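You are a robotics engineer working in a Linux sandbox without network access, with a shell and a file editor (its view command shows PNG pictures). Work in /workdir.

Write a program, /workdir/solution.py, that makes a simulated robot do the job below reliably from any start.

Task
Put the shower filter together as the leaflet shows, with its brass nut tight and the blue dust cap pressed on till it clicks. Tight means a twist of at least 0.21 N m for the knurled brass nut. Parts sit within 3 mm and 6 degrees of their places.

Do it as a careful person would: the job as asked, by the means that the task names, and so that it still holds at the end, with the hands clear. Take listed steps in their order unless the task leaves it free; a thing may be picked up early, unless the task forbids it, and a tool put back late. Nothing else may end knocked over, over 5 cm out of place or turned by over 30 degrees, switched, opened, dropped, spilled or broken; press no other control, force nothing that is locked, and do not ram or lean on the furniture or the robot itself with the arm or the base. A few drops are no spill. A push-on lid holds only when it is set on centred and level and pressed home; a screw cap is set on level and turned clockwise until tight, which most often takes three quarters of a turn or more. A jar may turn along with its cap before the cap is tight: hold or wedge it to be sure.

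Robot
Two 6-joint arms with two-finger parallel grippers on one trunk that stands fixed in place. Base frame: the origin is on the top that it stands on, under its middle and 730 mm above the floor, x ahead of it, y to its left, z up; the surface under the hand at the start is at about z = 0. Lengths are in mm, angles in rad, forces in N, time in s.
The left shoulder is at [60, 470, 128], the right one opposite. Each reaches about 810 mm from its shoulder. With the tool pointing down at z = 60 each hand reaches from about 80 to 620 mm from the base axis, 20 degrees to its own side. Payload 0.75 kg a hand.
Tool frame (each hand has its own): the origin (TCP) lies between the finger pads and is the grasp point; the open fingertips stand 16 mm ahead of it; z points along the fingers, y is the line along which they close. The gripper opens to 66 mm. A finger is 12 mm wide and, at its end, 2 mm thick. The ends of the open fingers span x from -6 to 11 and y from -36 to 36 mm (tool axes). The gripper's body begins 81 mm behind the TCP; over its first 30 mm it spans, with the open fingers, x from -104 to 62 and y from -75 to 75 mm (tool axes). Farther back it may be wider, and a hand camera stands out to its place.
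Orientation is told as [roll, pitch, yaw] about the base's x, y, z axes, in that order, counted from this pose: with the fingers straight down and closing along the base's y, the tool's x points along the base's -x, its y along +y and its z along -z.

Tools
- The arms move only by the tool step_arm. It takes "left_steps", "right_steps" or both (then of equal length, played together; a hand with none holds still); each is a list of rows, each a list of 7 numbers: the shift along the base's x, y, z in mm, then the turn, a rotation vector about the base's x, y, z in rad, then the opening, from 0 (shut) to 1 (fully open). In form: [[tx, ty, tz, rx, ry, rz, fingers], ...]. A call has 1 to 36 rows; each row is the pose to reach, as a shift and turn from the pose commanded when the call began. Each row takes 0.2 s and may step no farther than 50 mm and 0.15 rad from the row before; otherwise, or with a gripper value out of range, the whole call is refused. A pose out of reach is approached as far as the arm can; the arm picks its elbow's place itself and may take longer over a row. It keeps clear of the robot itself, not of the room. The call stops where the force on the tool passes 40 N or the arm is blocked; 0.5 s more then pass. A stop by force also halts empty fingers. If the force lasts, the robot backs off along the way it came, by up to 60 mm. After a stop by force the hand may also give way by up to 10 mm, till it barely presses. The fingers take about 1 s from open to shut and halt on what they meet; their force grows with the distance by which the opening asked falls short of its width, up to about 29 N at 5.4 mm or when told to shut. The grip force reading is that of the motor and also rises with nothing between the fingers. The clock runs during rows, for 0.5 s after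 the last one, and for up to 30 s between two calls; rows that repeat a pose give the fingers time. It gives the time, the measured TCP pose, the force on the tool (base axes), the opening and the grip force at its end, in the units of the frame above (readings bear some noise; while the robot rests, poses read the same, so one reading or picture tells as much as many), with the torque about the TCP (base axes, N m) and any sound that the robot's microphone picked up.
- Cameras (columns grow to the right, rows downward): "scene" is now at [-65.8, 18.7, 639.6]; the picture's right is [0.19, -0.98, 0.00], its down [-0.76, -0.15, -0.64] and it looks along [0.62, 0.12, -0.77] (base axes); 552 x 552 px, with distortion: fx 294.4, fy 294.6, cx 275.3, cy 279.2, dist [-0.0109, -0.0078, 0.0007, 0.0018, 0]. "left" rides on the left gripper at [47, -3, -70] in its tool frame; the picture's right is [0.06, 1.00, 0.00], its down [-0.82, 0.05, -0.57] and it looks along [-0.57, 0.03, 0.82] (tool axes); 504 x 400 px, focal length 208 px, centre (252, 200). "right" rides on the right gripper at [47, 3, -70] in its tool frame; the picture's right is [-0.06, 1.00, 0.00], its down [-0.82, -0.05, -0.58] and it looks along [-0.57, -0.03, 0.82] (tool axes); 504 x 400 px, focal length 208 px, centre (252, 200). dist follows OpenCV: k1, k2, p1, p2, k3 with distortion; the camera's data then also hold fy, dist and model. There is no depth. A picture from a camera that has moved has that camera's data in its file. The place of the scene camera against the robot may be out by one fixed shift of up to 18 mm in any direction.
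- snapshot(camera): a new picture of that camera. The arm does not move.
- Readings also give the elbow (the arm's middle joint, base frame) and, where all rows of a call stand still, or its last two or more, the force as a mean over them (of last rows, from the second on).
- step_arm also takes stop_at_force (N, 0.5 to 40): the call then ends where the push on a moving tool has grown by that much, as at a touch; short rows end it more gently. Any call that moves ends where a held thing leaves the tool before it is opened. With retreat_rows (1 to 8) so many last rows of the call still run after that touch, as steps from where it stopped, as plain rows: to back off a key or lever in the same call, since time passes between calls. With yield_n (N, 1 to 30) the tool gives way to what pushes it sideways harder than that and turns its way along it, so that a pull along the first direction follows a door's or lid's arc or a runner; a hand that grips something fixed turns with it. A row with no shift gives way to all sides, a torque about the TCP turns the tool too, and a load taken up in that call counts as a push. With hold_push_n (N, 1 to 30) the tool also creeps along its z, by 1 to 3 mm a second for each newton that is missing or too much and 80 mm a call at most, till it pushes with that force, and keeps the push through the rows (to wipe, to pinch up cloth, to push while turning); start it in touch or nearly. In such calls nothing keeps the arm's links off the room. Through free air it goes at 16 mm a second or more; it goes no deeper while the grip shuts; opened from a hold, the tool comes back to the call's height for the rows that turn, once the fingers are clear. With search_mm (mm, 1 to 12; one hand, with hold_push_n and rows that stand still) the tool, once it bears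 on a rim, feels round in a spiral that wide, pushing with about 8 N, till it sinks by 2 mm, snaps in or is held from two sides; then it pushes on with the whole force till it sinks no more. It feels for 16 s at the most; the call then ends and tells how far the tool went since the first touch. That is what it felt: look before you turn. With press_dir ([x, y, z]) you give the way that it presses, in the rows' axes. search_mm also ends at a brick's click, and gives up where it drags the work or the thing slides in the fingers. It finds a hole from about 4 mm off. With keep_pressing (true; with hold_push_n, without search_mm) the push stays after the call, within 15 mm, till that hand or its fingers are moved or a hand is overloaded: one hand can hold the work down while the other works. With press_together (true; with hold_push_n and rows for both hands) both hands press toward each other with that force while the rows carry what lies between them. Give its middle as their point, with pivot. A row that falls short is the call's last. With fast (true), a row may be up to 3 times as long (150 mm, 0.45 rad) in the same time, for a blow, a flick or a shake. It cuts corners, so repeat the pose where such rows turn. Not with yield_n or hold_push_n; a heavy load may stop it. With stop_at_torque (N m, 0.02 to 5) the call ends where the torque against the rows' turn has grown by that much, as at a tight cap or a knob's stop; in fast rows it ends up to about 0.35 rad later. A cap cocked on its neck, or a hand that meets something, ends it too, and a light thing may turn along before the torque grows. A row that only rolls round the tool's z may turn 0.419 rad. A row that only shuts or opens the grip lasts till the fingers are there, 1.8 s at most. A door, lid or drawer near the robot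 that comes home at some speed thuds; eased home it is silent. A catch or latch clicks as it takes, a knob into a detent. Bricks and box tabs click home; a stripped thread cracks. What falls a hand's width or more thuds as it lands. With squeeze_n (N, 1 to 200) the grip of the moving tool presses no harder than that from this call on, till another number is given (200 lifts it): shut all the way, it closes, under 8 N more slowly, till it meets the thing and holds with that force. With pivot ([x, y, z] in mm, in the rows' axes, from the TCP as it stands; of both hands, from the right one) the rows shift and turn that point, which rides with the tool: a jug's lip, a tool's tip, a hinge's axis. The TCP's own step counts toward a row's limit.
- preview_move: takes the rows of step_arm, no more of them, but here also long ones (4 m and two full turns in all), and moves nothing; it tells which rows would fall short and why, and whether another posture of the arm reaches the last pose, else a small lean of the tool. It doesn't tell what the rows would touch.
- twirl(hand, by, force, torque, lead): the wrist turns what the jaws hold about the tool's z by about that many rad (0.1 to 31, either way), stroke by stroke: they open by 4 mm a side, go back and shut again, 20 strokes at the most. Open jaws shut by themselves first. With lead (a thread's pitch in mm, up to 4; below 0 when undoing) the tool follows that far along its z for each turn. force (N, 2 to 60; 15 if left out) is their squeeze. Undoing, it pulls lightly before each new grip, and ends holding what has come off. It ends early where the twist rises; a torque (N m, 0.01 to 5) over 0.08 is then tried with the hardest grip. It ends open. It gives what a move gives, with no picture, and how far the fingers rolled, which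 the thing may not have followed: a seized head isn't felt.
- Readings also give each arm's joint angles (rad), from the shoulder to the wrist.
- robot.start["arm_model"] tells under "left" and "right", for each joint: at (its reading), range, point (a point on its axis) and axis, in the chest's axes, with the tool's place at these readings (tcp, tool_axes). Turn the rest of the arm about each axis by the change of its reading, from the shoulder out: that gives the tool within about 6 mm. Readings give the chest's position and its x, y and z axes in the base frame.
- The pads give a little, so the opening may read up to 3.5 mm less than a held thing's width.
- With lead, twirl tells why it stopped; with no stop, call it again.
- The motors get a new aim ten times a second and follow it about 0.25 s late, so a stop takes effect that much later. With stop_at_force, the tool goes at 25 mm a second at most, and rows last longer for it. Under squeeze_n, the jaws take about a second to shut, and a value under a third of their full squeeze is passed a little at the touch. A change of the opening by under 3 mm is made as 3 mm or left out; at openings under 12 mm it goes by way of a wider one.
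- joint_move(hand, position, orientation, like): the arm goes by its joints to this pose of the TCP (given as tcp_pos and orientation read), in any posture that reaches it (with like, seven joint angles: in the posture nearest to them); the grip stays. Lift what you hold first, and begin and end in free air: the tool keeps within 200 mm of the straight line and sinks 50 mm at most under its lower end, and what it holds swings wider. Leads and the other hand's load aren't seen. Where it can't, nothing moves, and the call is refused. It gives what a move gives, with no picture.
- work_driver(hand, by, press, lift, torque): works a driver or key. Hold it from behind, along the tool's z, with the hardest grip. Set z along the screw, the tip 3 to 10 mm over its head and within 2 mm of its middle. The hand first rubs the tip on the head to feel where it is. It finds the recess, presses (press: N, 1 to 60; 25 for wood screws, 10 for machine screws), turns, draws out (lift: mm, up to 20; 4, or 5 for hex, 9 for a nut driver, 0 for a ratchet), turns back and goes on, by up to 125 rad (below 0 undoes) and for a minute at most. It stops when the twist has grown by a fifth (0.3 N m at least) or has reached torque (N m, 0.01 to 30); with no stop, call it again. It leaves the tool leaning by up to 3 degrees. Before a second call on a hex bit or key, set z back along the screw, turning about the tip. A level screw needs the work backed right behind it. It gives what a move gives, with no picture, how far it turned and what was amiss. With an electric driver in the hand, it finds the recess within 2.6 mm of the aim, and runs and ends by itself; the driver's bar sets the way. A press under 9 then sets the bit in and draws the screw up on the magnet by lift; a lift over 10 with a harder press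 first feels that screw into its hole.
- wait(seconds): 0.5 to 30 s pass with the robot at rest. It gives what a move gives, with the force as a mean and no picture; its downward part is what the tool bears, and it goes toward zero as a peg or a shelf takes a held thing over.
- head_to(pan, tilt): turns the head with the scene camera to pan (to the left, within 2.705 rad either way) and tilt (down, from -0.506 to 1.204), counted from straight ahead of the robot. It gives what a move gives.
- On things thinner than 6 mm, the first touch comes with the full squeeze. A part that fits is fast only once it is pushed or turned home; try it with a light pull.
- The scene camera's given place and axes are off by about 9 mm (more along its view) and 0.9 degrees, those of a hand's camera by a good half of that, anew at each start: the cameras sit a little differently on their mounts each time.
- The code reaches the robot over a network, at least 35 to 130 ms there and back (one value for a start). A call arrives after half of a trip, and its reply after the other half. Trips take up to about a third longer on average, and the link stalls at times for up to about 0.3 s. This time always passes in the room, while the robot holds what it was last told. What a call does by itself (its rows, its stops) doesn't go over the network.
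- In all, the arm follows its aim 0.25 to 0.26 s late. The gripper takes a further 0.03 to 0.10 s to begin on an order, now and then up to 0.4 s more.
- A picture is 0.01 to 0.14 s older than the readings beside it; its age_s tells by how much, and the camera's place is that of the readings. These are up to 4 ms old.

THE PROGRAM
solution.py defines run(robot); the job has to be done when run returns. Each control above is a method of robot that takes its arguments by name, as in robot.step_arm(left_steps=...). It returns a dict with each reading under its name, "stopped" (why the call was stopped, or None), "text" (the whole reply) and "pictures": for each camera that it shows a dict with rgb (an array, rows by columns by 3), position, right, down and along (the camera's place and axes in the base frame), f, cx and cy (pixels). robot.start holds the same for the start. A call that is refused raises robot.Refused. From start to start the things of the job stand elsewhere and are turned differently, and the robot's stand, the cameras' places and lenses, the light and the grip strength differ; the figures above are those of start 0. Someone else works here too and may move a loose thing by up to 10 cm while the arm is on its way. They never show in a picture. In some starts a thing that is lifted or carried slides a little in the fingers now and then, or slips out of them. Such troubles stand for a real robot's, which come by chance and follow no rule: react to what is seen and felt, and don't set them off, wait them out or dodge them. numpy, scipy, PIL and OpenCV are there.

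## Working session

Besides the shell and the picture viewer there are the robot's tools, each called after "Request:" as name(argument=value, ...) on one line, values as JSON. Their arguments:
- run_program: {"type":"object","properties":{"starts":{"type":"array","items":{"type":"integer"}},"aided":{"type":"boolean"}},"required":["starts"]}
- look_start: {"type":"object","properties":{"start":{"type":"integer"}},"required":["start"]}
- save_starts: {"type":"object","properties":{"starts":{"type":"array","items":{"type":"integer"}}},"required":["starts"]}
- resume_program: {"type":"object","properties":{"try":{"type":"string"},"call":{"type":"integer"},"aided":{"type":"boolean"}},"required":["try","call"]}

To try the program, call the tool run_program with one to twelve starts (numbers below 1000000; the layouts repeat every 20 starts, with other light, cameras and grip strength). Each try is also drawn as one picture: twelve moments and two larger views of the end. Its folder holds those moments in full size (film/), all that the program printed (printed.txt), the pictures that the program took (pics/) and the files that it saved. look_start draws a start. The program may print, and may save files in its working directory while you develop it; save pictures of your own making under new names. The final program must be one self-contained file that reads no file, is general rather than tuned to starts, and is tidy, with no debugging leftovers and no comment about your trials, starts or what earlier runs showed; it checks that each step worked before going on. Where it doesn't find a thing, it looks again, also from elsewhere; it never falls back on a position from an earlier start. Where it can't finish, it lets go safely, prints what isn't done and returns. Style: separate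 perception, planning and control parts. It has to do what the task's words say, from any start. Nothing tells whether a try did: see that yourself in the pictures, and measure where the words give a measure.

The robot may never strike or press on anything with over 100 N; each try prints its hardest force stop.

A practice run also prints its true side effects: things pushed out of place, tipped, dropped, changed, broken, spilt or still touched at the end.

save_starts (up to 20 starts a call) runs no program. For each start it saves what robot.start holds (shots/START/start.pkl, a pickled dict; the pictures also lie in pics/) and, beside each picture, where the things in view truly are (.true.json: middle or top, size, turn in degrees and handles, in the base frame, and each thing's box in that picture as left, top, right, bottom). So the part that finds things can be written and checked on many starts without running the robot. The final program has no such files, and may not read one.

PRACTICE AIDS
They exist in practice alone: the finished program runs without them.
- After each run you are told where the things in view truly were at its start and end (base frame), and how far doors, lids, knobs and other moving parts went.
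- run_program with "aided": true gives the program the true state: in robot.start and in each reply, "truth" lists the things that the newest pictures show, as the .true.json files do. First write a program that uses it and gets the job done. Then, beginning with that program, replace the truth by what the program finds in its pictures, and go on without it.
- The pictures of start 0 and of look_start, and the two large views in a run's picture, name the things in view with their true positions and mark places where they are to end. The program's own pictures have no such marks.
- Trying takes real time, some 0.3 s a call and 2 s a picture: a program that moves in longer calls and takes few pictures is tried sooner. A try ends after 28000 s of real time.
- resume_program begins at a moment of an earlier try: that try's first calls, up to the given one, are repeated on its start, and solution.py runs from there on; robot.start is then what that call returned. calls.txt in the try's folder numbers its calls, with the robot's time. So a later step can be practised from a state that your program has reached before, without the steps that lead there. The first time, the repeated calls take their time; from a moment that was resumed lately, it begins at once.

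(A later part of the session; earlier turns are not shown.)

```bash
cd /workdir; cat src/g_job.py
```

```text
# ----------------------------------------------------------------------------------------
# The job
# ----------------------------------------------------------------------------------------

ATTEMPTS = 8
HEAD_POSES = (0.0, 0.95), (0.6, 0.9), (-0.6, 0.9)
SWEEP = np.array([(320, 130, 0), (320, 400, 0), (170, 200, 0), (480, 250, 0)])
NUDGES = 1.1 * np.array([0 * X, 0 * X, X, -X, Y, -Y])      # aims beside the post's axis, for one try each
BASE_PUSH, HARDEST_GRIP, CAP_PUSHES = 18, 200, (12, 17, 22, 26, 30)

# Twists in N m: where the nut begins to bite, and what it has to bear twice over. That is the
# 0.21 that count as tight, with room for the wrist's friction and the reading's noise.
BITING, TIGHT = 0.17, 0.31
SHORT_STROKE = 0.06 * np.arange(1, 11)


class Rig:
    """The two arms with their cameras: gets about, and finds things."""

    def __init__(self, robot):
        self.robot, self.world = robot, World(robot)
        self.planner = Planner(self.world)
        self.arms = {side: Arm(robot, self.world, side) for side in SIDES}

    def go(self, side, joints):
        if not abs(joints - self.world.joints(side)).max() < 0.03:
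            self.arms[side].travel(self.planner.route(side, joints))

    def reach(self, side, tool):
        """Brings the tool to that pose, with the other arm out of the way."""
        self.park(other_side(side))
        self.go(side, self.world.joints_at(side, tool))

    def parked(self, side):
        return abs(self.world.joints(side) - self.planner.parking(side)).max() < 0.1

    def park(self, *sides):
        for side in itertools.filterfalse(self.parked, sides):
            try:
                self.go(side, self.planner.parking(side))
            except Blocked:
                for first in (other_side(side), side):
                    self.go(first, self.planner.parking(first))

    def rise(self, side):
        """Lifts the hand clear: straight up as far as the arm reaches, and then by the shoulder."""
        arm, (lift, straight) = self.arms[side], self.planner.way_up(side)
        if straight > 2:
            arm.line(shifted(arm.tool, straight * Z), 12)
        if lift > straight + 2:
            arm.dip(straight - lift)

    def look(self, side, anew=None, slack=None):
        return self.world.snapshot(side).review(anew, slack)

    def confirm(self, sides, *names):
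        """Looks with these hands; raises Trouble unless the base and the parts are about where they were."""
        before, seen = self.world.pose(BASE), set()
        for side in sides:
            # From the hand that holds it, too little of the clear sleeve shows to overrule the other hand.
            seen |= self.look(side, slack=dict.fromkeys(seen & {SLEEVE}))
        if not seen & {BASE, *self.world.stack}:
            self.world.studied.discard(BASE)
            raise Trouble("the base doesn't show where it should be")
        for name in names:
            if name not in seen:
                raise Trouble(f"the {name} doesn't show where it should be")
        change = motion_between(before, self.world.pose(BASE))
        if length(change[:3]) > 20 or length(change[3:]) > 0.35:
            raise Trouble("the base has been moved")

    def view(self, side, point, distance):
        """Points the hand's camera at that point; tells whether it could."""
        tool = self.planner.viewpoint(side, point, distance)
        if tool is not None:
            self.reach(side, tool)
        return tool is not None

    def watch(self, side):
        """Points the hand's camera at the post from aside; tells whether it could."""
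        joints = self.planner.lookout(side)
        if joints is None:
            return False
        if not self.world.held[side] and self.world.gaps[side] < 55:
            self.arms[side].grip(FULL_GAP)
        try:
            self.go(side, joints)
        except Blocked:
            return False
        return True

    def study(self, name, side):
        """Looks at a thing from close by; tells whether it was made out."""
        if name == BASE:
            self.park(other_side(side))
            return self.watch(side) and BASE in self.look(side)
        return self.view(side, self.world.centre(name), 150) and name in self.look(side, anew=name)

    def sightings(self, name):
        """Looks for a thing from ever new places, and yields each time that it seems to show."""
        if name in self.world.located:
            yield
        for pan, tilt in HEAD_POSES:
            self.park(*SIDES)
            self.world.turn_head(pan, tilt)
            if self.world.snapshot("scene").find(name):
                yield
        for side, spot in itertools.product(SIDES, SWEEP):
            spot = spot * [1, np.sign(self.world.shoulders[side][1, 3]), 1]
            if self.view(side, spot, 200) and self.world.snapshot(side).find(name):
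                yield

    def locate(self, name):
        """Makes sure that a hand's camera has made the thing out."""
        if name in self.world.studied:
            return
        for _ in self.sightings(name):
            if any(self.study(name, side) for side in self.world.sides_near(name)):
                return
            self.world.lose(name)
        raise Trouble(f"the {name} is nowhere to be seen")

    def survey(self):
        """Finds all things with the head's camera, then lets the hands' cameras look closer."""
        world = self.world
        for side in SIDES:
            Sight(world, side, self.robot.start["pictures"][side]).set_camera()
            self.arms[side].travel([self.planner.parking(side)])
        sight = world.snapshot("scene")
        for name in SHAPES:
            sight.find(name)
        self.locate(BASE)
        for side in world.sides_near(BASE):
            if side != world.sides_near(BASE)[0]:
                self.study(BASE, side)
            for name in SEATS:
                if name in world.located - world.studied and world.sides_near(name)[0] == side:
                    self.study(name, side)

    def from_above(self):
        return sorted(SIDES, key=lambda side: -self.world.tool(side)[2, 3])

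    def withdraw(self):
        """Lets go of all that isn't carried and lifts the hands clear, the higher one first."""
        for side in self.from_above():
            if not self.arms[side].opening and not self.world.held[side]:
                self.arms[side].grip(min(self.world.gaps[side] + 14, FULL_GAP))
            self.rise(side)


class Job(Rig):
    """The assembly. Each step checks its outcome and raises Trouble if that is amiss."""

    def __init__(self, robot):
        super().__init__(robot)
        self.twists = [0.0, 0.0]
        self.steps = [("find the parts", self.survey),
                      *((f"put the {name} on", partial(self.mount, name)) for name in SEATS if name != CAP),
                      ("tighten the nut", self.tighten),
                      ("let go of the nut", self.stand_clear),
                      ("press the cap on", self.press_cap)]

    def run(self):
        """Works through the steps; those that are left in the list are not done."""
        while self.steps:
            self.persist(self.steps[0][1])
            del self.steps[0]

    def persist(self, step):
        for attempt in range(ATTEMPTS):
            try:
                if attempt:
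                    self.withdraw()
                return step()
            except MISHAPS:
                if attempt == ATTEMPTS - 1:
                    raise

    def stand_clear(self):
        """Sets down what is still carried and takes both arms away from the work."""
        for side, name in self.world.held.items():
            if name:
                self.set_down(name, side, self.planner.resting_place(name, side))
        self.withdraw()
        self.park(*self.from_above())

    # Taking and placing

    def fetch(self, name):
        """Takes the part from the table, or off the post; returns the hand that has it."""
        world, shape = self.world, SHAPES[name]
        self.locate(name)
        pick = self.planner.pick(name)
        if not pick:
            world.lose(name)
            raise Trouble(f"neither hand can take the {name} where it is")
        side, arm = pick.side, self.arms[pick.side]
        arm.grip(open_gap(shape))
        self.reach(side, shifted(pick.tool, HOVER * Z))
        on_table = world.belief.parents[name] is None
        for lift, anew in ((18, name if on_table else None), (0, None)):
            if name not in self.look(side, anew, {name: SHOVED}):
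                world.studied.discard(name)
                raise Trouble(f"the {name} doesn't show where it was")
            if not pick.adjust(shape, world.pose(name)) or not self.planner.allows(name, pick):
                raise Trouble(f"the {name} lies otherwise than it seemed")
            arm.line(shifted(pick.tool, lift * Z), 6)
            arm.settle(shifted(pick.tool, lift * Z), tolerance=(1, 0.8, 0.8 + lift / 15, 0.03, 0.03, 0.06))
        arm.grip(0)
        if not shape.fills(world.gaps[side]):
            raise Trouble(f"the fingers missed the {name}")
        world.take(name, side, pick.frame)
        self.rise(side)
        self.look(side)
        return side

    def set_down(self, name, side, pose):
        world, arm = self.world, self.arms[side]
        self.reach(side, shifted(pose, HOVER * Z) @ world.grip(name))
        self.look(side)
        arm.line(shifted(pose, 7 * Z) @ world.grip(name), 6)
        arm.settle(shifted(pose, Z), inverse(world.grip(name)), (2, 2, 0.7, 0.03, 0.03, 0.1))
        world.release(side)
        arm.grip(open_gap(SHAPES[name]))
        arm.line(shifted(arm.tool, HOVER * Z))
        self.look(side, anew=name)

    def mount(self, name):
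        """Brings the part from wherever it is to its seat on the base."""
        world = self.world
        self.locate(BASE)
        if name in world.at_post and self.seated(name, world.sides_near(BASE)):
            return
        for _ in range(3):
            side = world.holder(name) or self.fetch(name)
            frame, cost = self.planner.seating(name, side, world.grip(name))
            if np.isfinite(cost):
                self.thread(name, side, frame)
                if not self.seated(name, [other_side(side), side]):
                    raise Trouble(f"the {name} doesn't sit on its seat")
                return
            self.set_down(name, side, self.planner.resting_place(name, side))
        raise Trouble(f"no grip takes the {name} to the post")

    def align(self, name, eyes, frame, mouth, nudge):
        """Brings the held part by sight to where a dip of the shoulder takes it into the mouth."""
        world, arm = self.world, self.arms[self.world.holder(name)]

        def poised(least, most):
            entering = world.joints_at(arm.side, world.on_post(frame, mouth) @ pose_of(nudge) @ world.grip(name))
            gap = np.clip(world.from_post(name)[2] - mouth, least, most)
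            return world.links_at(arm.side, dipped(entering, -gap))[-1] @ inverse(world.grip(name))

        play = 2 if name == SLEEVE else 1
        if world.from_post(name)[2] > mouth + 20:
            arm.line(poised(7, 7) @ world.grip(name), 5)
        for _ in range(5):
            if length(motion_between(poised(4, 7), world.pose(name))[3:5]) > 0.13:
                raise Trouble(f"the {name} has slid in the fingers")
            arm.settle(poised(4, 7), inverse(world.grip(name)), (0.3 * play, 0.3 * play, 2, 0.02, 0.02, 0.5))
            world.loosen(name, 0.2 * GRIPPED)
            self.confirm(eyes, name)
            if length((poised(0, 20) - world.pose(name))[:2, 3]) < 0.55 * play:
                return

    def enter(self, name, eyes, frame, mouth):
        """Takes the held part over a mouth; where it bears on the rim, lifts it and aims anew."""
        world, arm = self.world, self.arms[self.world.holder(name)]
        inside = (mouth + max(mouth - 8, SEATS[name])) / 2
        for nudge in NUDGES:
            self.align(name, eyes, frame, mouth, nudge)
            arm.dip(world.from_post(name)[2] - inside + 5)
            world.loosen(name, 0.5 * GRIPPED)
            self.confirm(eyes)
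            if world.from_post(name)[2] < inside and length(world.from_post(name)[:2]) < 3:
                return
            arm.dip(world.from_post(name)[2] - mouth - 6)
            world.loosen(name, 0.5 * GRIPPED)
            world.loosen(BASE, JOLTED)
            self.confirm(eyes, name)
        raise Trouble(f"the {name} doesn't slide on")

    def thread(self, name, side, frame):
        """Slides the held part, turned like the frame, down the post and lets it go."""
        world, arm, other = self.world, self.arms[side], other_side(side)
        self.reach(side, world.on_post(frame, ENTRY) @ world.grip(name))
        eyes = [other] * self.watch(other) + [side]
        self.confirm(eyes, name)
        for mouth in MOUTHS.get(name, [POST_HEIGHT]):
            self.enter(name, eyes, frame, mouth)
        height = self.planner.release_height(name, side, frame)
        if height < world.from_post(name)[2] - 1.5:
            arm.line(world.on_post(frame, height) @ world.grip(name), learn=False)
        world.release(side)
        arm.grip(open_gap(SHAPES[name]))
        self.rise(side)

    def seated(self, name, sides):
        """Looks with one hand after the other; tells whether the part is seen to sit on its seat."""
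        world = self.world
        world.loosen(BASE, JOLTED)
        for side in sides:
            if self.watch(side) and world.snapshot(side).find_on_post(name):
                above = world.from_post(name)[2] - SEATS[name]
                if above < 2.2:
                    world.stack.append(name)
                if not 2.2 <= above < 6:
                    return name in world.stack
            self.park(side)
        return False

    # The nut and the cap

    def hold_base(self, side):
        """Pins the base's plate to the table with the fingertips of that hand."""
        world, arm = self.world, self.arms[side]
        tool, gap = self.planner.holding(side)
        arm.grip(max(gap, NUT_GAP))
        self.reach(side, shifted(world.pose(BASE) @ tool, 25 * Z) @ pose_of(-25 * Z))
        self.confirm([side])
        arm.grip(gap)
        arm.line(shifted(world.pose(BASE) @ tool, 5 * Z), 6)
        arm.settle(shifted(world.pose(BASE) @ tool, 4 * Z), tolerance=(1.5, 1.5, 1.5, 0.03, 0.03, 0.02))
        arm.line(world.pose(BASE) @ tool, 2, learn=False)
        arm.press(BASE_PUSH, keep=True)

    def grip_nut(self, side, aside):
        """Takes hold of the nut, that far along the pads from the wrist's axis; returns its way left to go."""
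        world, arm = self.world, self.arms[side]
        for _ in range(3):
            world.loosen(BASE, JOLTED)
            world.loosen(NUT, [0, 0, 2, 0, 0, 0])
            self.confirm([side], NUT)
            way_left = world.from_post(NUT)[2] - NUT_TIGHT_HEIGHT
            height = NUT_TIGHT_HEIGHT + NUT_GRIP + max(way_left - 2.5, 0)
            goal = world.on_post(arm.tool @ TOOL_DOWN, height) @ TOOL_DOWN @ pose_of(-aside * X)
            if length((goal - arm.tool)[:3, 3]) < 6:
                break
            arm.line(goal, 4)
        arm.settle(goal, tolerance=(0.45, 0.45, 1.1, 0.015, 0.015, 1))
        arm.grip(0, HARDEST_GRIP)
        if not SHAPES[NUT].fills(world.gaps[side]):
            raise Trouble("the fingers missed the nut")
        return way_left

    def spin_nut(self, side, last):
        """One long stroke, near the seat in small steps; tells whether the nut bit on the way."""
        arm = self.arms[side]
        near_seat = self.grip_nut(side, 0.7) < 2.2
        start, count = arm.tool, 1 + near_seat * int((last - arm.joints[5]) / 0.25)
        for angle in np.linspace(arm.joints[5], last, count + 1)[1:]:
            if arm.wring(angle, BITING) or arm.twist > BITING or length((arm.tool - start)[:2, 3]) > 2.5:
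                return True
        return False

    def pull_nut(self, side):
        """One short stroke in tiny steps that notes the twists; tells whether the nut bites.

        Under load the nut rolls along the pads, so it is taken in their middle.
        """
        arm, twists = self.arms[side], []
        way_left = self.grip_nut(side, PAD[0])
        start = arm.tool
        for angle in arm.joints[5] + SHORT_STROKE:
            arm.roll(angle)
            twists.append(arm.twist)
            if arm.twist > TIGHT and way_left > 2.5:
                raise Trouble(f"the nut sticks {way_left:.0f} mm above its seat")
            self.twists.append(arm.twist)
            if self.tight() or length((arm.tool - start)[:2, 3]) > 2.2:
                break
        return max(twists) > 0.8 * BITING

    def tight(self):
        return sorted(self.twists)[-2] > TIGHT

    def screw_down(self, side, first, last):
        """Turns the nut, stroke by stroke between those angles of the wrist, until it is tight."""
        arm, biting = self.arms[side], False
        for _ in range(int(10 * 2 * np.pi / (last - first)) + 10):
            biting = self.pull_nut(side) if biting else self.spin_nut(side, last)
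            arm.grip(NUT_GAP)
            if self.tight():
                return
            if not biting or arm.joints[5] + SHORT_STROKE[-1] > last:
                arm.roll(first)
        raise Trouble("the nut doesn't get tight")

    def tighten(self):
        world = self.world
        self.locate(BASE)
        side = self.planner.turning()
        self.hold_base(other_side(side))
        first, last = self.planner.stroke(side)
        self.arms[side].grip(NUT_GAP)
        above = world.joints_at(side, world.pose(BASE) @ pose_of((SEATS[NUT] + NUT_GRIP + 12) * Z) @ TOOL_DOWN)
        self.go(side, np.r_[above[:5], first])
        self.screw_down(side, first, last)
        print(f"The nut is tight: it bore a twist of {max(self.twists):.2f} N m.")

    def press_cap(self):
        world = self.world
        self.mount(CAP)
        side, tool = self.planner.pressing()
        arm = self.arms[side]
        if not self.clicked():
            arm.grip(NUT_GAP)
            self.reach(side, shifted(world.pose(BASE) @ tool, 18 * Z))
            self.confirm([side], CAP)
            arm.grip(0)
            arm.line(shifted(world.pose(BASE) @ tool, 5 * Z), 3)
            arm.settle(shifted(world.pose(BASE) @ tool, 4 * Z), tolerance=(0.8, 0.8, 1, 0.03, 0.03, 1))
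            arm.line(world.pose(BASE) @ tool, 2, learn=False)
            for force in CAP_PUSHES:
                if not self.clicked():
                    arm.press(force)
            arm.line(shifted(arm.tool, 30 * Z))
            arm.grip(NUT_GAP)
        if not self.clicked():
            raise Trouble("the cap doesn't click")
        if not self.seated(CAP, [side, other_side(side)]):
            raise Trouble("the cap doesn't sit on its seat")
        print("The cap has clicked home.")

    def clicked(self):
        return any(word in arm.sounds for arm in self.arms.values() for word in ("snap", "click"))
```

```bash
cd /workdir; cat src/a_geometry.py src/b_things.py src/c_robot.py
```

```text
"""Puts the shower filter together: stacks its parts on the post, tightens the nut, presses the cap on.

Lengths are in mm and angles in rad. A pose is a 4 x 4 matrix; a motion is a shift and a
rotation vector, six numbers. The file has these parts: geometry, models of the things and
of the robot, perception, planning, control, and the job itself.
"""
import itertools
from dataclasses import dataclass
from functools import partial

import cv2
import numpy as np
from scipy.sparse.csgraph import dijkstra
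from scipy.spatial.transform import Rotation

RANDOM = np.random.default_rng(0)
X, Y, Z = np.eye(3)


class Trouble(Exception):
    """A step did not work out."""


class Blocked(Trouble):
    """An arm has no way to its goal."""


class Stopped(Trouble):
    """A move was cut short."""


MISHAPS = Trouble, np.linalg.LinAlgError


# ----------------------------------------------------------------------------------------
# Geometry
# ----------------------------------------------------------------------------------------

def pose_of(position=(0, 0, 0), turn=(0, 0, 0)):
    """Pose(s) from position(s) and rotation vector(s)."""
    position, turn = np.broadcast_arrays(np.asarray(position, float), np.asarray(turn, float))
    pose = np.zeros(turn.shape[:-1] + (4, 4))
    rotation = Rotation.from_rotvec(turn.reshape(-1, 3).copy()).as_matrix()
    pose[..., :3, :3] = rotation.reshape(turn.shape + (3,))
    pose[..., :3, 3] = position
    pose[..., 3, 3] = 1
    return pose


def turned(axis, angle):
    return pose_of(turn=np.multiply.outer(angle, axis))


def moved(motion):
    return pose_of(motion[..., :3], motion[..., 3:])


def shifted(pose, shift):
    """The pose shifted along the axes of the frame that it is given in."""
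    return pose_of(shift) @ pose


def inverse(pose):
    return np.linalg.inv(pose)


def turn_of(rotation):
    return Rotation.from_matrix(rotation[:3, :3]).as_rotvec()


def motion_between(start, end):
    """The motion, in the axes of start, that takes it to end."""
    step = inverse(start) @ end
    return np.r_[step[:3, 3], turn_of(step)]


def place(pose, points):
    """Points given in the pose's frame, in the frame that the pose is given in."""
    return points @ np.swapaxes(pose[..., :3, :3], -1, -2) + pose[..., None, :3, 3]


def adjoint(pose):
    """Matrix that restates a small motion of the pose's frame in the outer frame."""
    rotation = pose[:3, :3]
    lever = np.cross(pose[:3, 3], rotation.T).T
    return np.block([[rotation, lever], [np.zeros((3, 3)), rotation]])


def length(vectors):
    return np.linalg.norm(vectors, axis=-1)


def unit(vectors):
    return vectors / np.maximum(length(vectors), 1e-9)[..., None]


def heading(angle):
    """Level unit vector(s) at that angle from x."""
    return np.stack([np.cos(angle), np.sin(angle), np.zeros_like(angle, float)], -1)


# ----------------------------------------------------------------------------------------
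# Models of the things
# ----------------------------------------------------------------------------------------

@dataclass(frozen=True)
class Solid:
    """A cylinder about z between two heights; with half_width, a box of that footprint."""
    radius: float
    low: float
    high: float
    half_width: float = 0.0

    def distance(self, points):
        """Distance of points from the surface, negative inside."""
        if self.half_width:
            beyond = [abs(points[..., 0]) - self.radius, abs(points[..., 1]) - self.half_width]
        else:
            beyond = [length(points[..., :2]) - self.radius]
        beyond.append(np.maximum(self.low - points[..., 2], points[..., 2] - self.high))
        beyond = np.stack(beyond, -1)
        return length(np.maximum(beyond, 0)) + np.minimum(beyond.max(-1), 0)

    def hides(self, points, eye, margin):
        """Which points lie behind or inside the solid, grown by margin, for that eye."""
        rays = eye - points
        slabs = [(2, self.low - margin, self.high + margin)]
        enter, leave = np.zeros(len(points)), np.ones(len(points))
        radius = self.radius + margin
        with np.errstate(all="ignore"):
            if self.half_width:
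                width = self.half_width + margin
                slabs += [(0, -radius, radius), (1, -width, width)]
            else:
                square = (rays[:, :2] ** 2).sum(1)
                middle = -(points[:, :2] * rays[:, :2]).sum(1) / square
                half = np.sqrt(middle ** 2 - ((points[:, :2] ** 2).sum(1) - radius ** 2) / square)
                enter, leave = np.maximum(enter, middle - half), np.minimum(leave, middle + half)
            for axis, low, high in slabs:
                ends = (np.array([[low], [high]]) - points[:, axis]) / rays[:, axis]
                enter, leave = np.maximum(enter, ends.min(0)), np.minimum(leave, ends.max(0))
        return enter < leave

    def ring(self, count, scale, margin, heights):
        """Points round the solid: its outline times scale, plus margin."""
        way = heading(np.arange(count) * 2.39996)
        size = np.array([self.radius, self.half_width or self.radius, 0])
        if self.half_width:
            way /= abs(way).max(1, keepdims=True)
        return way * (size * np.reshape(scale, (-1, 1)) + margin) + np.outer(heights, Z)

    def silhouette(self, eye):
        """The straight edges that part the solid from its background, as pairs of ends."""
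        if not self.half_width:
            if length(eye[:2]) < 1.1 * self.radius:
                return []
            angles = np.arctan2(eye[1], eye[0]) + np.arccos(self.radius / length(eye[:2])) * np.array([-1, 1])
            return [(foot + self.low * Z, foot + self.high * Z) for foot in self.radius * heading(angles)]
        edges, size = [], np.array([self.radius, self.half_width, 0])
        for out in (X, -X, Y, -Y):
            middle = out * size + (self.low if out @ (eye - out * size) > 0 else self.high) * Z
            half = 0.9 * np.cross(Z, out) * size
            edges.append((middle - half, middle + half))
        return edges


class Shape:
    """Solids, circular edges (radius, height) and the colour by which a thing is known."""

    def __init__(self, colour, solids, rims=(), two_ended=False, bore=0.0, error=0.1):
        self.colour, self.solids, self.two_ended = colour, [Solid(*s) for s in solids], two_ended
        self.bore = bore
        self.error = error * np.array([1, 1, 1, 0.005, 0.005, 0.005])
        self.height = max(solid.high for solid in self.solids)
        self.rims = [*rims, *((r, self.height - z) for r, z in rims if two_ended)]
        body = self.solids[0]
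        self.radius, self.round = body.radius, not body.half_width
        self.middle = pose_of((body.low + body.high) / 2 * Z)
        share = (np.arange(48) + 0.5) / 48
        heights = body.low + (body.high - body.low) * (0.1 + 0.8 * (share * 17 % 1))
        margin = 2 + 0.3 * min(body.radius, 40) + 0.3 * min(body.high - body.low, 25)
        self.inner = body.ring(48, 0.45 + 0.47 * np.sqrt(share), 0, heights)
        self.outer = body.ring(48, 1, margin, heights)

    def centre(self, pose):
        return (pose @ self.middle)[..., :3, 3]

    def fills(self, gap):
        """Whether shut fingers that read this gap have the shape between them."""
        return -4.5 < gap - 2 * self.radius < 2.5

    def ends(self, pose):
        """The pose and, if both ends are alike, the same turned end for end."""
        return [pose] + [pose @ pose_of(self.height * Z, np.pi * X)] * self.two_ended

    def pivot(self, pose):
        """A frame at the centre with the outer frame's axes, as the shape at that pose sees it."""
        return inverse(pose) @ pose_of(self.centre(pose))

    def edges(self, eye, pixel):
        """Points along the edges, about three pixels apart, and the edges' directions there."""
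        lines = [edge for solid in self.solids for edge in solid.silhouette(eye)]
        samples = [sample_line(start, end, 3 * pixel) for start, end in lines]
        for radius, height in self.rims:
            count = int(np.clip(2 * radius / pixel, 10, 90))
            out = heading(np.arange(count) * 2 * np.pi / count)
            samples.append((radius * out + height * Z, np.cross(Z, out)))
        points, directions = map(np.concatenate, zip(*samples))
        seen = ~self.hides(points, eye, -0.3)
        return points[seen], directions[seen]

    def hides(self, points, eye, margin):
        return np.any([solid.hides(points, eye, margin) for solid in self.solids], axis=0)

    def distance(self, points):
        return np.min([solid.distance(points) for solid in self.solids], axis=0)


class Leaflet(Shape):
    """The leaning sheet. Only its lower half stands out, against the table."""

    def __init__(self):
        super().__init__("white", [(148.5, -2, 0, 210)], error=4.0)
        self.inner, self.outer = (cloud[cloud[:, 0] < 0] for cloud in (self.inner, self.outer))

    def edges(self, eye, pixel):
        points, directions = super().edges(eye, pixel)
        return points[points[:, 0] < 0], directions[points[:, 0] < 0]


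def sample_line(start, end, spacing):
    count = int(np.clip(length(end - start) / spacing, 1, 40))
    share = (np.arange(count)[:, None] + 0.5) / count
    return start + share * (end - start), np.tile(unit(end - start), (count, 1))


def cartridge(colour):
    return Shape(colour, [(21.6, 0, 23.9)], [(21.6, 0), (6.5, 0)], two_ended=True)


BASE, SIEVE, WHITE, BLACK, ORANGE, SLEEVE, TOP, NUT, CAP, LEAFLET = (
    "filter base", "sieve disc", "white cartridge", "black cartridge", "orange cartridge",
    "clear sleeve", "chrome top", "brass nut", "blue cap", "leaflet")
BOARDS = ("board", "other board")
BOARD_HEIGHT, PLATE_HEIGHT, POST_HEIGHT, LEAFLET_LEAN = 8.0, 8.0, 166.0, 0.47

SHAPES = {
    LEAFLET: Leaflet(),
    BASE: Shape("steel", [(44, 3.9, 8, 44), (30.2, 8, 33), (23.8, 33, 37.9), (6.2, 38, 141), (5.4, 141, 166)],
                [(29.1, 34.7), (23.8, 37.9), (6, 164.2), (5, 166)]),
    **{name: Shape("board", [(95, 0, BOARD_HEIGHT, 95)], error=1.0) for name in BOARDS},
    SIEVE: Shape("teal", [(22, 0, 10)], [(22, 0), (19.1, 0), (9.4, 0), (6.5, 0)], two_ended=True),
    BLACK: cartridge("black"),
    ORANGE: cartridge("orange"),
    CAP: Shape("blue", [(9.8, 0, 13.2), (8.4, 13.2, 14.9)], [(9.7, 0), (9.9, 13.2), (8.4, 14.9), (6.2, 0)], bore=6.2),
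    WHITE: cartridge("white"),
    TOP: Shape("chrome", [(29.1, 5, 15.7), (23.7, 0, 5), (26.2, 15.7, 19)],
               [(29.1, 4.9), (29.1, 15.8), (26.1, 19), (6.5, 19), (23.7, 0), (6.5, 0)]),
    SLEEVE: Shape("clear", [(27.9, 0, 94)], [(27.9, 0), (24.1, 0)], two_ended=True),
    NUT: Shape("brass", [(14.9, 0, 11.9)], [(14.9, 0), (6.1, 0)], two_ended=True),
}

# The parts in the leaflet's order, each with the height at which its underside comes to rest on the post.
SEATS = {SIEVE: 38.5, WHITE: 48.5, BLACK: 72.5, ORANGE: 96.5, SLEEVE: 34.6, TOP: 123.6, NUT: 152.3, CAP: 158.5}
NUT_TIGHT_HEIGHT = 142.4

# The sleeve passes the post freely; it has to find its way over the cartridges and the base's collar.
MOUTHS = {SLEEVE: (120.5, 38.5)}

# Colours, as means and spreads of (lightness, red over green, green over blue), all
# logarithmic and counted from the colour of the table.
COLOURS = {
    "table": [((0, 0, 0), (0.17, 0.04, 0.06)), ((-0.45, 0, 0), (0.3, 0.06, 0.08))],
    "board": [((0.15, -0.055, 0.085), (0.16, 0.025, 0.04))],
    "white": [((0.58, -0.23, -0.24), (0.18, 0.05, 0.07))],
    "steel": [((0.35, -0.25, -0.26), (0.3, 0.05, 0.06))],
    "chrome": [((0.2, -0.24, -0.26), (0.5, 0.06, 0.07)), ((0.1, -0.15, -0.19), (0.4, 0.05, 0.06))],
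    "clear": [((0.04, -0.24, -0.19), (0.14, 0.08, 0.09)), ((0.2, -0.36, -0.31), (0.17, 0.05, 0.05))],
    "teal": [((-0.05, -1.0, -0.38), (0.3, 0.4, 0.12)), ((0.1, -0.45, -0.3), (0.2, 0.12, 0.07))],
    "black": [((-0.9, -0.25, -0.3), (0.35, 0.09, 0.11)), ((-1.7, -0.25, -0.3), (0.4, 0.15, 0.15))],
    "orange": [((0.05, 0.27, 0.37), (0.28, 0.08, 0.13))],
    "brass": [((-0.1, 0, 0.6), (0.45, 0.09, 0.28))],
    "blue": [((-0.1, -0.66, -0.75), (0.4, 0.22, 0.17))],
}


# ----------------------------------------------------------------------------------------
# Model of the robot
# ----------------------------------------------------------------------------------------

SIDES = ("left", "right")
TOOL_DOWN = turned(Y, np.pi)
FULL_GAP = 66.0

UPPER_ARM = np.array([59.5, 0.0, 300.0])
FOREARM, WRIST_TO_TCP = 300.0, 199.7
JOINT_AXES = np.array([Z, Y, Y, Z, Y, Z])
LINKS = pose_of([0 * Z, 0 * Z, UPPER_ARM, 0 * Z, FOREARM * Z, 0 * Z, WRIST_TO_TCP * Z])
JOINT_LOW = np.array([-2.6, -1.5, 0.42, -2.6, 0.25, -2.9])
JOINT_HIGH = np.array([2.6, 1.15, 2.9, 2.6, 2.1, 2.9])


def link_poses(joints):
    """Poses of the six joints and of the tool, seen from the shoulder."""
    pose, poses = np.eye(4), []
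    for index, axis in enumerate(JOINT_AXES):
        pose = pose @ LINKS[index] @ turned(axis, joints[..., index])
        poses.append(pose)
    return poses + [pose @ LINKS[-1]]


def joint_motions(joints):
    """The tool's pose, and the motion that each joint gives it, about the shoulder (6 x 6)."""
    *links, tool = link_poses(joints)
    columns = [adjoint(link)[:, 3:] @ axis for link, axis in zip(links, JOINT_AXES)]
    return tool, np.array(columns).T


def joints_for(tool):
    """Joint angles, elbow up, for tool pose(s) seen from the shoulder; a stretched arm if out of reach."""
    wrist = tool[..., :3, 3] - WRIST_TO_TCP * tool[..., :3, 2]
    span, upper = length(wrist), length(UPPER_ARM)
    crook = np.arctan2(UPPER_ARM[0], UPPER_ARM[2])
    bend = np.arccos(np.clip((span ** 2 - upper ** 2 - FOREARM ** 2) / (2 * upper * FOREARM), -1, 1))
    swing = np.arctan2(wrist[..., 1], wrist[..., 0])
    lean = (np.arctan2(length(wrist[..., :2]), wrist[..., 2]) - crook
            - np.arctan2(FOREARM * np.sin(bend), upper + FOREARM * np.cos(bend)))
    elbow = bend + crook
    hand = turned(Y, -lean - elbow) @ turned(Z, -swing) @ tool
    return np.stack([swing, lean, elbow, np.arctan2(hand[..., 1, 2], hand[..., 0, 2]),
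                     np.arccos(np.clip(hand[..., 2, 2], -1, 1)),
                     np.arctan2(hand[..., 2, 1], -hand[..., 2, 0])], -1)


def joint_room(joints):
    """Distance to the nearest joint limit or singular posture; negative outside."""
    return np.minimum(joints - JOINT_LOW, JOINT_HIGH - joints).min(-1)


def dipped(joints, depth):
    """The joint angles once the shoulder alone has lowered the tool by that much."""
    return joints + np.eye(6)[1] * depth / length(link_poses(joints)[-1][:2, 3])


def shoulder_pose(start, side):
    return pose_of(np.add(start["chest position"], start["arm_model"][side]["point"][1]))


def read_tool(reading, side):
    turn = Rotation.from_euler("xyz", reading[side + "_orientation"]).as_rotvec()
    return pose_of(reading[side + "_tcp_pos"], turn) @ TOOL_DOWN


def read_camera(picture):
    pose = pose_of(picture["position"])
    axes = np.column_stack([picture["right"], picture["down"], picture["along"]])
    pose[:3, :3] = Rotation.from_matrix(axes).as_matrix()
    return pose


class Fingers:
    """The two fingers at one opening, as a shape that the hand's camera can be set by."""
    colour, middle, bore, error = "black", np.eye(4), 0.0, np.array([0.2, 0.2, 0.2, 0.001, 0.001, 0.001])
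    EDGES = np.array([[(6.2, -0.2, 14.8), (1.1, -0.2, 14.9)],
                      [(-0.6, 0.0, 14.3), (-22.0, 6.0, -43.2)],
                      [(11.4, 8.5, 3.0), (17.1, 21.5, -25.9)]])
    CORNERS = np.array([(8, -0.2, 15), (-0.6, -0.3, 17), (11, 7.6, 5), (18.2, 24, -31.4), (-26, 7, -54),
                        (26, 30, -50), (-26, 40, -54)])

    def __init__(self, gap):
        def both(points):
            return [(points + gap / 2 * Y) * [1, sign, 1] for sign in (1, -1)]
        self.lines, self.corners = np.concatenate(both(self.EDGES)), both(self.CORNERS)
        rim = np.concatenate([np.linspace(*edge, 10) for edge in self.EDGES[1:]])
        inward = 3 * unit(self.EDGES[1:].mean((0, 1)) - rim)
        self.inner, self.outer = np.concatenate(both(rim + inward)), np.concatenate(both(rim - inward))

    def edges(self, eye, pixel):
        return tuple(map(np.concatenate, zip(*(sample_line(*line, 4 * pixel) for line in self.lines))))


def box_corners(*ranges):
    return np.array(list(itertools.product(*ranges)), float)


def rod_corners(radius, low, high):
    ring = radius * heading(np.arange(8) * np.pi / 4)
    return np.concatenate([ring + low * Z, ring + high * Z])


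# Rough hulls of an arm, each with the index of the link that carries it (None: the shoulder).
ARM_HULLS = [(None, rod_corners(105, -128, -105)), (None, rod_corners(68, -128, 30)),
             (1, box_corners((-25, 25), (-45, 45), (0, 320))), (1, box_corners((0, 85), (-45, 45), (270, 330))),
             (2, box_corners((-28, 28), (-40, 40), (0, 320)))]
HAND_HULLS = [(6, box_corners((-28, 28), (-76, 76), (-108, -50))), (6, box_corners((-108, 0), (-26, 26), (-138, -92))),
              (6, box_corners((25, 66), (-18, 18), (-92, -56))), (6, box_corners((-42, 42), (-42, 42), (-215, -100)))]
HEAD_POST = Solid(48, 0, 650)


def other_side(side):
    return SIDES[side == SIDES[0]]
```

```bash
cd /workdir; sed -n 1,345p src/d_perception.py
```

```text
# ----------------------------------------------------------------------------------------
# Perception
# ----------------------------------------------------------------------------------------

class View:
    """One picture, freed of distortion, with maps of its edges and colours."""

    DIRECTIONS = 8

    def __init__(self, picture):
        self.rgb, self.focal = picture["rgb"], picture["f"]
        self.centre = np.array([picture["cx"], picture["cy"]]) - 0.5
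        if "dist" in picture:
            lens = np.array([[self.focal, 0, self.centre[0]], [0, picture["fy"], self.centre[1]], [0, 0, 1]])
            square = lens.copy()
            square[1, 1] = self.focal
            self.rgb = cv2.undistort(self.rgb, lens, np.array(picture["dist"]), None, square)
        self.smooth = cv2.GaussianBlur(self.rgb.astype(np.float32), (0, 0), 0.6)
        self.size = np.array(self.rgb.shape[1::-1])
        self.free = np.full(self.rgb.shape[:2], -np.inf, np.float32)    # how far each pixel sees past the robot
        self.free[4:-4, 4:-4] = np.inf
        self.likeness = {}

    def project(self, points):
        """Pixels of points given in the camera's frame; far outside for those behind it."""
        return points[..., :2] * (self.focal / np.maximum(points[..., 2:], 1e-3)) + self.centre

    def read(self, image, points, *layer):
        pixels = np.rint(np.clip(self.project(points), 0, self.size - 1)).astype(int)
        return image[(*layer, pixels[..., 1], pixels[..., 0])]

    def shows(self, points):
        return self.read(self.free, points) > points[..., 2]

    def cover(self, corners, margin=4):
        """Leaves out what the hull of these corners hides."""
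        points = np.linspace(corners[:, None], corners[None], 8).reshape(-1, 3)
        points = points[points[:, 2] > 8]
        if len(points):
            hull = cv2.convexHull(np.rint(self.project(points)).astype(np.int32))
            mask = cv2.fillConvexPoly(np.zeros(self.free.shape, np.uint8), hull, 1)
            mask = cv2.polylines(mask, [hull], True, 1, 2 * margin + 1) > 0
            self.free[mask] = np.minimum(self.free[mask], points[:, 2].min())

    def uncover(self):
        self.free[self.free > 0] = np.inf

    def table_colour(self, points):
        """Colour of the wood among these points of the table, or None if too little shows."""
        colours = np.log(self.read(self.smooth, points[self.shows(points)]) + 6)
        wood = colours[colours[:, 0] - colours[:, 2] > 0.2]
        return np.median(wood, axis=0) if len(wood) > 60 else None

    def develop(self, table):
        """Works out the maps, with the table's colour as the measure of light and cast."""
        red, green, blue = np.moveaxis(np.log(self.smooth + 6) - table.astype(np.float32), -1, 0)
        self.tones = np.stack([(red + green + blue) / 3, red - green, green - blue], -1)
        self.wood = self.density("table") + self.density("board")
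        self.levels = self.smooth * np.float32(100 / np.exp(table.mean()))
        soft = cv2.GaussianBlur(self.levels, (0, 0), 0.7)
        across, down = (cv2.Sobel(soft, cv2.CV_32F, *order, scale=1 / 8) for order in ((1, 0), (0, 1)))
        xx, xy, yy = ((a * b).sum(-1) for a, b in ((across, across), (across, down), (down, down)))
        normals = heading(np.arange(self.DIRECTIONS) * np.pi / self.DIRECTIONS).astype(np.float32)
        steep = np.sqrt([abs(c * c * xx + 2 * c * s * xy + s * s * yy) for c, s, _ in normals])
        self.edge = (steep - np.roll(steep, self.DIRECTIONS // 2, 0)) / (steep.max(0) + 5) * (self.free > 0)

    def density(self, colour):
        return sum(np.exp(-0.5 * (((self.tones - np.float32(mean)) / np.float32(spread)) ** 2).sum(-1))
                   / np.float32(np.prod(spread)) for mean, spread in COLOURS[colour])

    def like(self, colour, points):
        """For each point, the chance that it shows, and in that colour rather than as wood."""
        if colour not in self.likeness:
            own = self.density(colour)
            rest = self.density("table") if colour == "board" else self.wood
            self.likeness[colour] = np.stack([own / (own + rest + 5), self.free], -1)
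        chance, free = np.moveaxis(self.read(self.likeness[colour], points), -1, 0)
        return chance * (free > points[..., 2])

    def nearest_edges(self, pixels, normals, reach):
        """How far along each normal the most fitting edge lies, in pixels, and its strength."""
        steps = np.arange(-reach - 1, reach + 1.01, 0.5)
        profile = 0
        for aside in (-1, 0, 1):
            at = (pixels + aside * normals[:, ::-1] * [1, -1])[:, None] + steps[:, None] * normals[:, None]
            profile = profile + cv2.remap(self.levels, at.astype(np.float32), None, cv2.INTER_CUBIC) / 3
        slope = length(profile[:, 2:] - profile[:, :-2])
        before, here, after, steps = slope[:, :-2], slope[:, 1:-1], slope[:, 2:], steps[2:-2]
        merit = ((here >= before) & (here >= after)) * np.sqrt(here) * np.exp(-1.4 * (steps / reach) ** 2)
        best = np.arange(len(pixels)), merit.argmax(1)
        bend = np.minimum(before[best] - 2 * here[best] + after[best], -1e-6)
        found = merit[best] > 0
        return steps[best[1]] + found * 0.25 * (before[best] - after[best]) / bend, found * here[best]


class Match:
    """One guess at a shape's pose, seen from the camera, and how well the picture bears it out."""

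    def __init__(self, expected, covariance, unlikely=0.0, premise=None):
        self.expected, self.covariance, self.unlikely, self.premise = expected, covariance, unlikely, premise
        self.pose, self.spread = expected, 1.3 * np.linalg.cholesky(covariance)
        self.score = 0.0        # edges and colour together
        self.colour = 0.0       # share of the shape that shows its colour
        self.support = 0.0      # share of its edges that lie on edges of the picture
        self.information = None

    def pin(self, middle, slack):
        """Confines the search to within slack of the line of sight to the shape's middle."""
        ray = unit(inverse(self.pose @ middle)[:3, 3])
        across = (np.eye(3) - np.outer(ray, ray)) @ adjoint(inverse(middle))[:3] / slack
        self.spread = np.linalg.cholesky(np.linalg.inv(np.linalg.inv(self.covariance) + across.T @ across))

    @property
    def surprise(self):
        """Distance from the expected pose, in sigmas."""
        motion = motion_between(self.expected, self.pose)
        return np.sqrt(motion @ np.linalg.solve(self.covariance, motion))

    @property
    def worth(self):
        return self.score + 0.5 * self.support - 0.01 * self.surprise ** 2 - self.unlikely


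class Matcher:
    """Finds the pose of one shape in one picture.

    Others and riders, (pose, shape) each, may hide it; the riders' poses are in its own frame.
    """

    def __init__(self, view, shape, others=(), riders=()):
        self.view, self.shape, self.others, self.riders = view, shape, others, riders

    def visible(self, points, pose):
        """Which of the shape's own points show when it has that pose."""
        points = place(pose, points)
        seen = self.view.shows(points)
        for where, shape in [*self.others, *((pose @ seat, shape) for seat, shape in self.riders)]:
            back = inverse(where)
            seen &= ~shape.hides(place(back, points), back[:3, 3], 1.0)
        return seen

    def edges(self, pose):
        pixel = length((pose @ self.shape.middle)[:3, 3]) / self.view.focal
        return self.shape.edges(inverse(pose)[:3, 3], pixel)

    def shares_in_view(self, pose):
        """The shares of the shape's edges and of its body that show."""
        edges = self.visible(self.edges(pose)[0], pose)
        return edges.sum() / max(len(edges), 1), self.visible(self.shape.inner, pose).mean()

    def outline(self, pose):
        """The edge points that show at this pose, and their normals in the picture."""
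        points, directions = self.edges(pose)
        seen = self.visible(points, pose)
        points, directions = points[seen], directions[seen]
        run = self.view.project(place(pose, points + 0.01 * directions)) - self.view.project(place(pose, points))
        return points, unit(run[:, ::-1] * [1, -1])

    def colour_scores(self, poses, inner, outer):
        inside, outside = (self.view.like(self.shape.colour, place(poses, cloud)).sum(-1) / max(len(cloud), 8)
                           for cloud in (inner, outer))
        return inside, inside - outside

    def bore_score(self, pose, tries):
        """For a shape that is open at the bottom alone: is the end in view dark inside as it should be?"""
        eye = inverse(pose @ self.shape.middle)[:3, 3]
        ring = heading(np.arange(8) * np.pi / 4)
        inside, wall = (self.view.read(self.view.tones[..., 0],
                                       place(tries, ring * radius + (eye[2] > 0) * self.shape.height * Z)).mean(-1)
                        for radius in (0.4 * self.shape.bore, (self.shape.bore + self.shape.radius) / 2))
        facing = np.clip(2.5 * unit(eye)[2], -1, 1)
        return -0.3 * np.clip(facing * (wall - inside - 0.22) / 0.15, 0, 1)

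    def rate(self, match, tries):
        """Moves the match to the best of the tried poses, all of them close to it."""
        pose = match.pose
        points, normals = self.outline(pose)
        layer = np.rint(np.arctan2(normals[:, 1], normals[:, 0]) / np.pi * View.DIRECTIONS).astype(int)
        thin = slice(None, None, len(points) // 120 + 1)
        edges = self.view.read(self.view.edge, place(tries, points[thin]), layer[thin] % View.DIRECTIONS)
        clouds = (cloud[self.visible(cloud, pose)] for cloud in (self.shape.inner, self.shape.outer))
        inside, contrast = self.colour_scores(tries, *clouds)
        scores = edges.sum(-1) / max(edges.shape[-1], 12) + 0.5 * contrast
        if self.shape.bore:
            scores += self.bore_score(pose, tries)
        best = scores.argmax()
        match.pose, match.score, match.colour = tries[best], scores[best], inside[best]

    def refine(self, match):
        """Fits the edges to a fraction of a pixel, weighed against what was expected."""
        prior = np.linalg.inv(match.covariance)
        for reach in (3, 3, 2, 2, 2, 2):
            points, normals = self.outline(match.pose)
            if len(points) < 8:
                match.score = match.support = 0.0
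                return
            seen = place(match.pose, points)
            pixels = self.view.project(seen)
            offsets, strength = self.view.nearest_edges(pixels, normals, reach)
            pull = np.c_[normals, -(normals * seen[:, :2]).sum(1) / seen[:, 2]] * self.view.focal / seen[:, 2:]
            pull = pull @ match.pose[:3, :3]
            swelling = np.sign((normals * (pixels - pixels.mean(0))).sum(1))
            effect = np.c_[pull, np.cross(points, pull), swelling]
            weights = np.clip(strength / 8, 0, 1) ** 2 / (1 + (offsets / (0.25 * reach)) ** 2) ** 2
            weights *= min(1, 30 / len(points)) / 0.35 ** 2
            normal, moment = (effect.T * weights) @ effect, effect.T @ (weights * offsets)
            coupling = normal[:6, 6] / (normal[6, 6] + 1 / 0.25 ** 2)
            match.information = normal[:6, :6] - np.outer(coupling, normal[6, :6])
            moment = moment[:6] - coupling * moment[6] - prior @ motion_between(match.expected, match.pose)
            match.pose = match.pose @ moved(np.linalg.solve(match.information + prior, moment))
        match.support = np.mean(np.clip(strength / 5, 0, 1) * np.exp(-(offsets / 1.0) ** 2))
        self.rate(match, match.pose[None])

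    def best(self, matches):
        """Searches at random round each match, ever narrower and dropping the worst, then refines."""
        matches = list(matches)
        for stage in range(6):
            count = 1200 if stage == 0 and len(matches) < 4 else 300
            for match in matches:
                motions = RANDOM.normal(size=(count, 6)) @ match.spread.T * 0.6 ** stage
                motions[0] = 0
                self.rate(match, match.pose @ moved(motions))
            matches.sort(key=lambda match: -match.worth)
            del matches[max(4, len(matches) // 2):]
        for match in matches:
            self.refine(match)
        return max(matches, key=lambda match: match.worth)


class Seeker(Matcher):
    """A matcher for a thing that may lie anywhere. It marks down poses behind or inside other things."""

    def burial(self, pose):
        points = place(pose, self.shape.inner)
        hidden = self.view.shows(points) & ~self.visible(self.shape.inner, pose)
        inside = sum(shape.distance(place(inverse(where), points)) < -1 for where, shape in self.others)
        return hidden.mean() + 3 * np.mean(inside)

    def rate(self, match, tries):
        super().rate(match, tries)
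        match.score -= self.burial(match.pose)


class Belief:
    """A tree of poses with one joint Gaussian over their errors: a Kalman filter.

    An entry is a pose in its parent's frame, or the offsets of an arm's six joints.
    """

    def __init__(self):
        self.covariance = np.zeros((0, 0))
        self.slots, self.values, self.parents, self.joints = {}, {}, {}, {}

    def declare(self, key, value, sigma, parent=None, about=np.eye(4)):
        """Starts an entry anew; sigma is in its own axes, for turns about the given frame."""
        if key not in self.slots:
            self.slots[key] = slice(len(self.covariance), len(self.covariance) + 6)
            self.covariance = np.pad(self.covariance, (0, 6))
        self.values[key], self.parents[key] = value, parent
        self.forget(key, 0, sigma, about)

    def forget(self, key, kept, sigma, about=np.eye(4)):
        """Scales an entry's error by kept and adds a new, independent one."""
        slot, root = self.slots[key], adjoint(about) * sigma
        self.covariance[slot] *= kept
        self.covariance[:, slot] *= kept
        self.covariance[slot, slot] += root @ root.T

    def chain(self, key):
        """The entry's pose in the base frame, and how all the errors move it."""
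        if key is None:
            return np.eye(4), np.zeros((6, len(self.covariance)))
        pose, effect = self.chain(self.parents[key])
        if key in self.joints:
            tool, motions = joint_motions(self.joints[key] + self.values[key])
            effect[:, self.slots[key]] += adjoint(pose) @ motions
            return pose @ tool, effect
        pose = pose @ self.values[key]
        effect[:, self.slots[key]] += adjoint(pose)
        return pose, effect

    def pose(self, key):
        return self.chain(key)[0]

    def relative(self, observer, key, error):
        """The entry as the observer should see it: pose, effect of the errors, covariance."""
        (eye, eye_effect), (pose, effect) = self.chain(observer), self.chain(key)
        effect = adjoint(inverse(pose)) @ (effect - eye_effect)
        return inverse(eye) @ pose, effect, effect @ self.covariance @ effect.T + np.diag(error) ** 2

    def correct(self, observer, key, error, seen, information):
        """Takes in a fit that has already been weighed against the expected pose."""
        expected, effect, covariance = self.relative(observer, key, error)
        gain = self.covariance @ effect.T @ np.linalg.inv(covariance)
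        change = gain @ motion_between(expected, seen)
        gained = covariance - np.linalg.inv(np.linalg.inv(covariance) + information)
        self.covariance -= gain @ gained @ gain.T
        self.covariance = (self.covariance + self.covariance.T) / 2
        for entry, slot in self.slots.items():
            value = self.values[entry]
            self.values[entry] = value + change[slot] if entry in self.joints else value @ moved(change[slot])


PLAY = np.array([0.35, 0.35, 0.35, 0.0012, 0.0012, 0.0012])


def table_grid(step):
    """Places on the table where things may stand."""
    return box_corners(np.arange(20, 680, step), np.arange(-640, 641, step), [0])


FLAT = [30, 30, 0.3, 0.002, 0.002, 0.1]
PROPPED = [30, 30, 2, 0.07, 0.07, 0.2]
LOOSE = [30, 30, 3, 0.15, 0.15, 0.2]
JOLTED = [1.5, 1.5, 0, 0, 0, 0.03]
SHOVED = [7, 7, 0.3, 0.003, 0.003, 0.15]
GRIPPED = np.array([2, 1.2, 2, 0.04, 0.08, 0.04])
SLID = [4, 0.5, 4, 0.03, 0.25, 0.03]
THREADED = [0.5, 0.5, 4, 0.015, 0.015, 0]
COCKED = [2.5, 2.5, 3, 0.2, 0.2, 0]


def upright_poses(shape):
    """The shape standing on the origin: on its foot and, if that differs, on its head."""
    return [np.eye(4)] + [pose_of(shape.height * Z, np.pi * X)] * (not shape.two_ended)


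def lying_poses(shape):
    hinges = heading(np.arange(6 if shape.two_ended else 12) * np.pi / 6)
    return list(pose_of((shape.radius + 3) * Z, np.pi / 2 * hinges) @ inverse(shape.middle))


def propped(shape, outside, outward):
    """The shape with one side on a board, its centre that far outside the board's edge."""
    tilts = np.linspace(np.arcsin(BOARD_HEIGHT / 2 / shape.radius), 0.7, 40)
    reached = BOARD_HEIGHT / np.tan(tilts) - shape.radius * np.cos(tilts) + shape.height / 2 * np.sin(tilts)
    tilt = tilts[np.argmin(abs(reached - outside) + 10 * tilts)]
    return pose_of(shape.radius * np.sin(tilt) * Z, tilt * np.cross(Z, outward))


def usual_poses(name):
    """Poses at the origin that between them cover the thing's look from afar."""
    shape = SHAPES[name]
```

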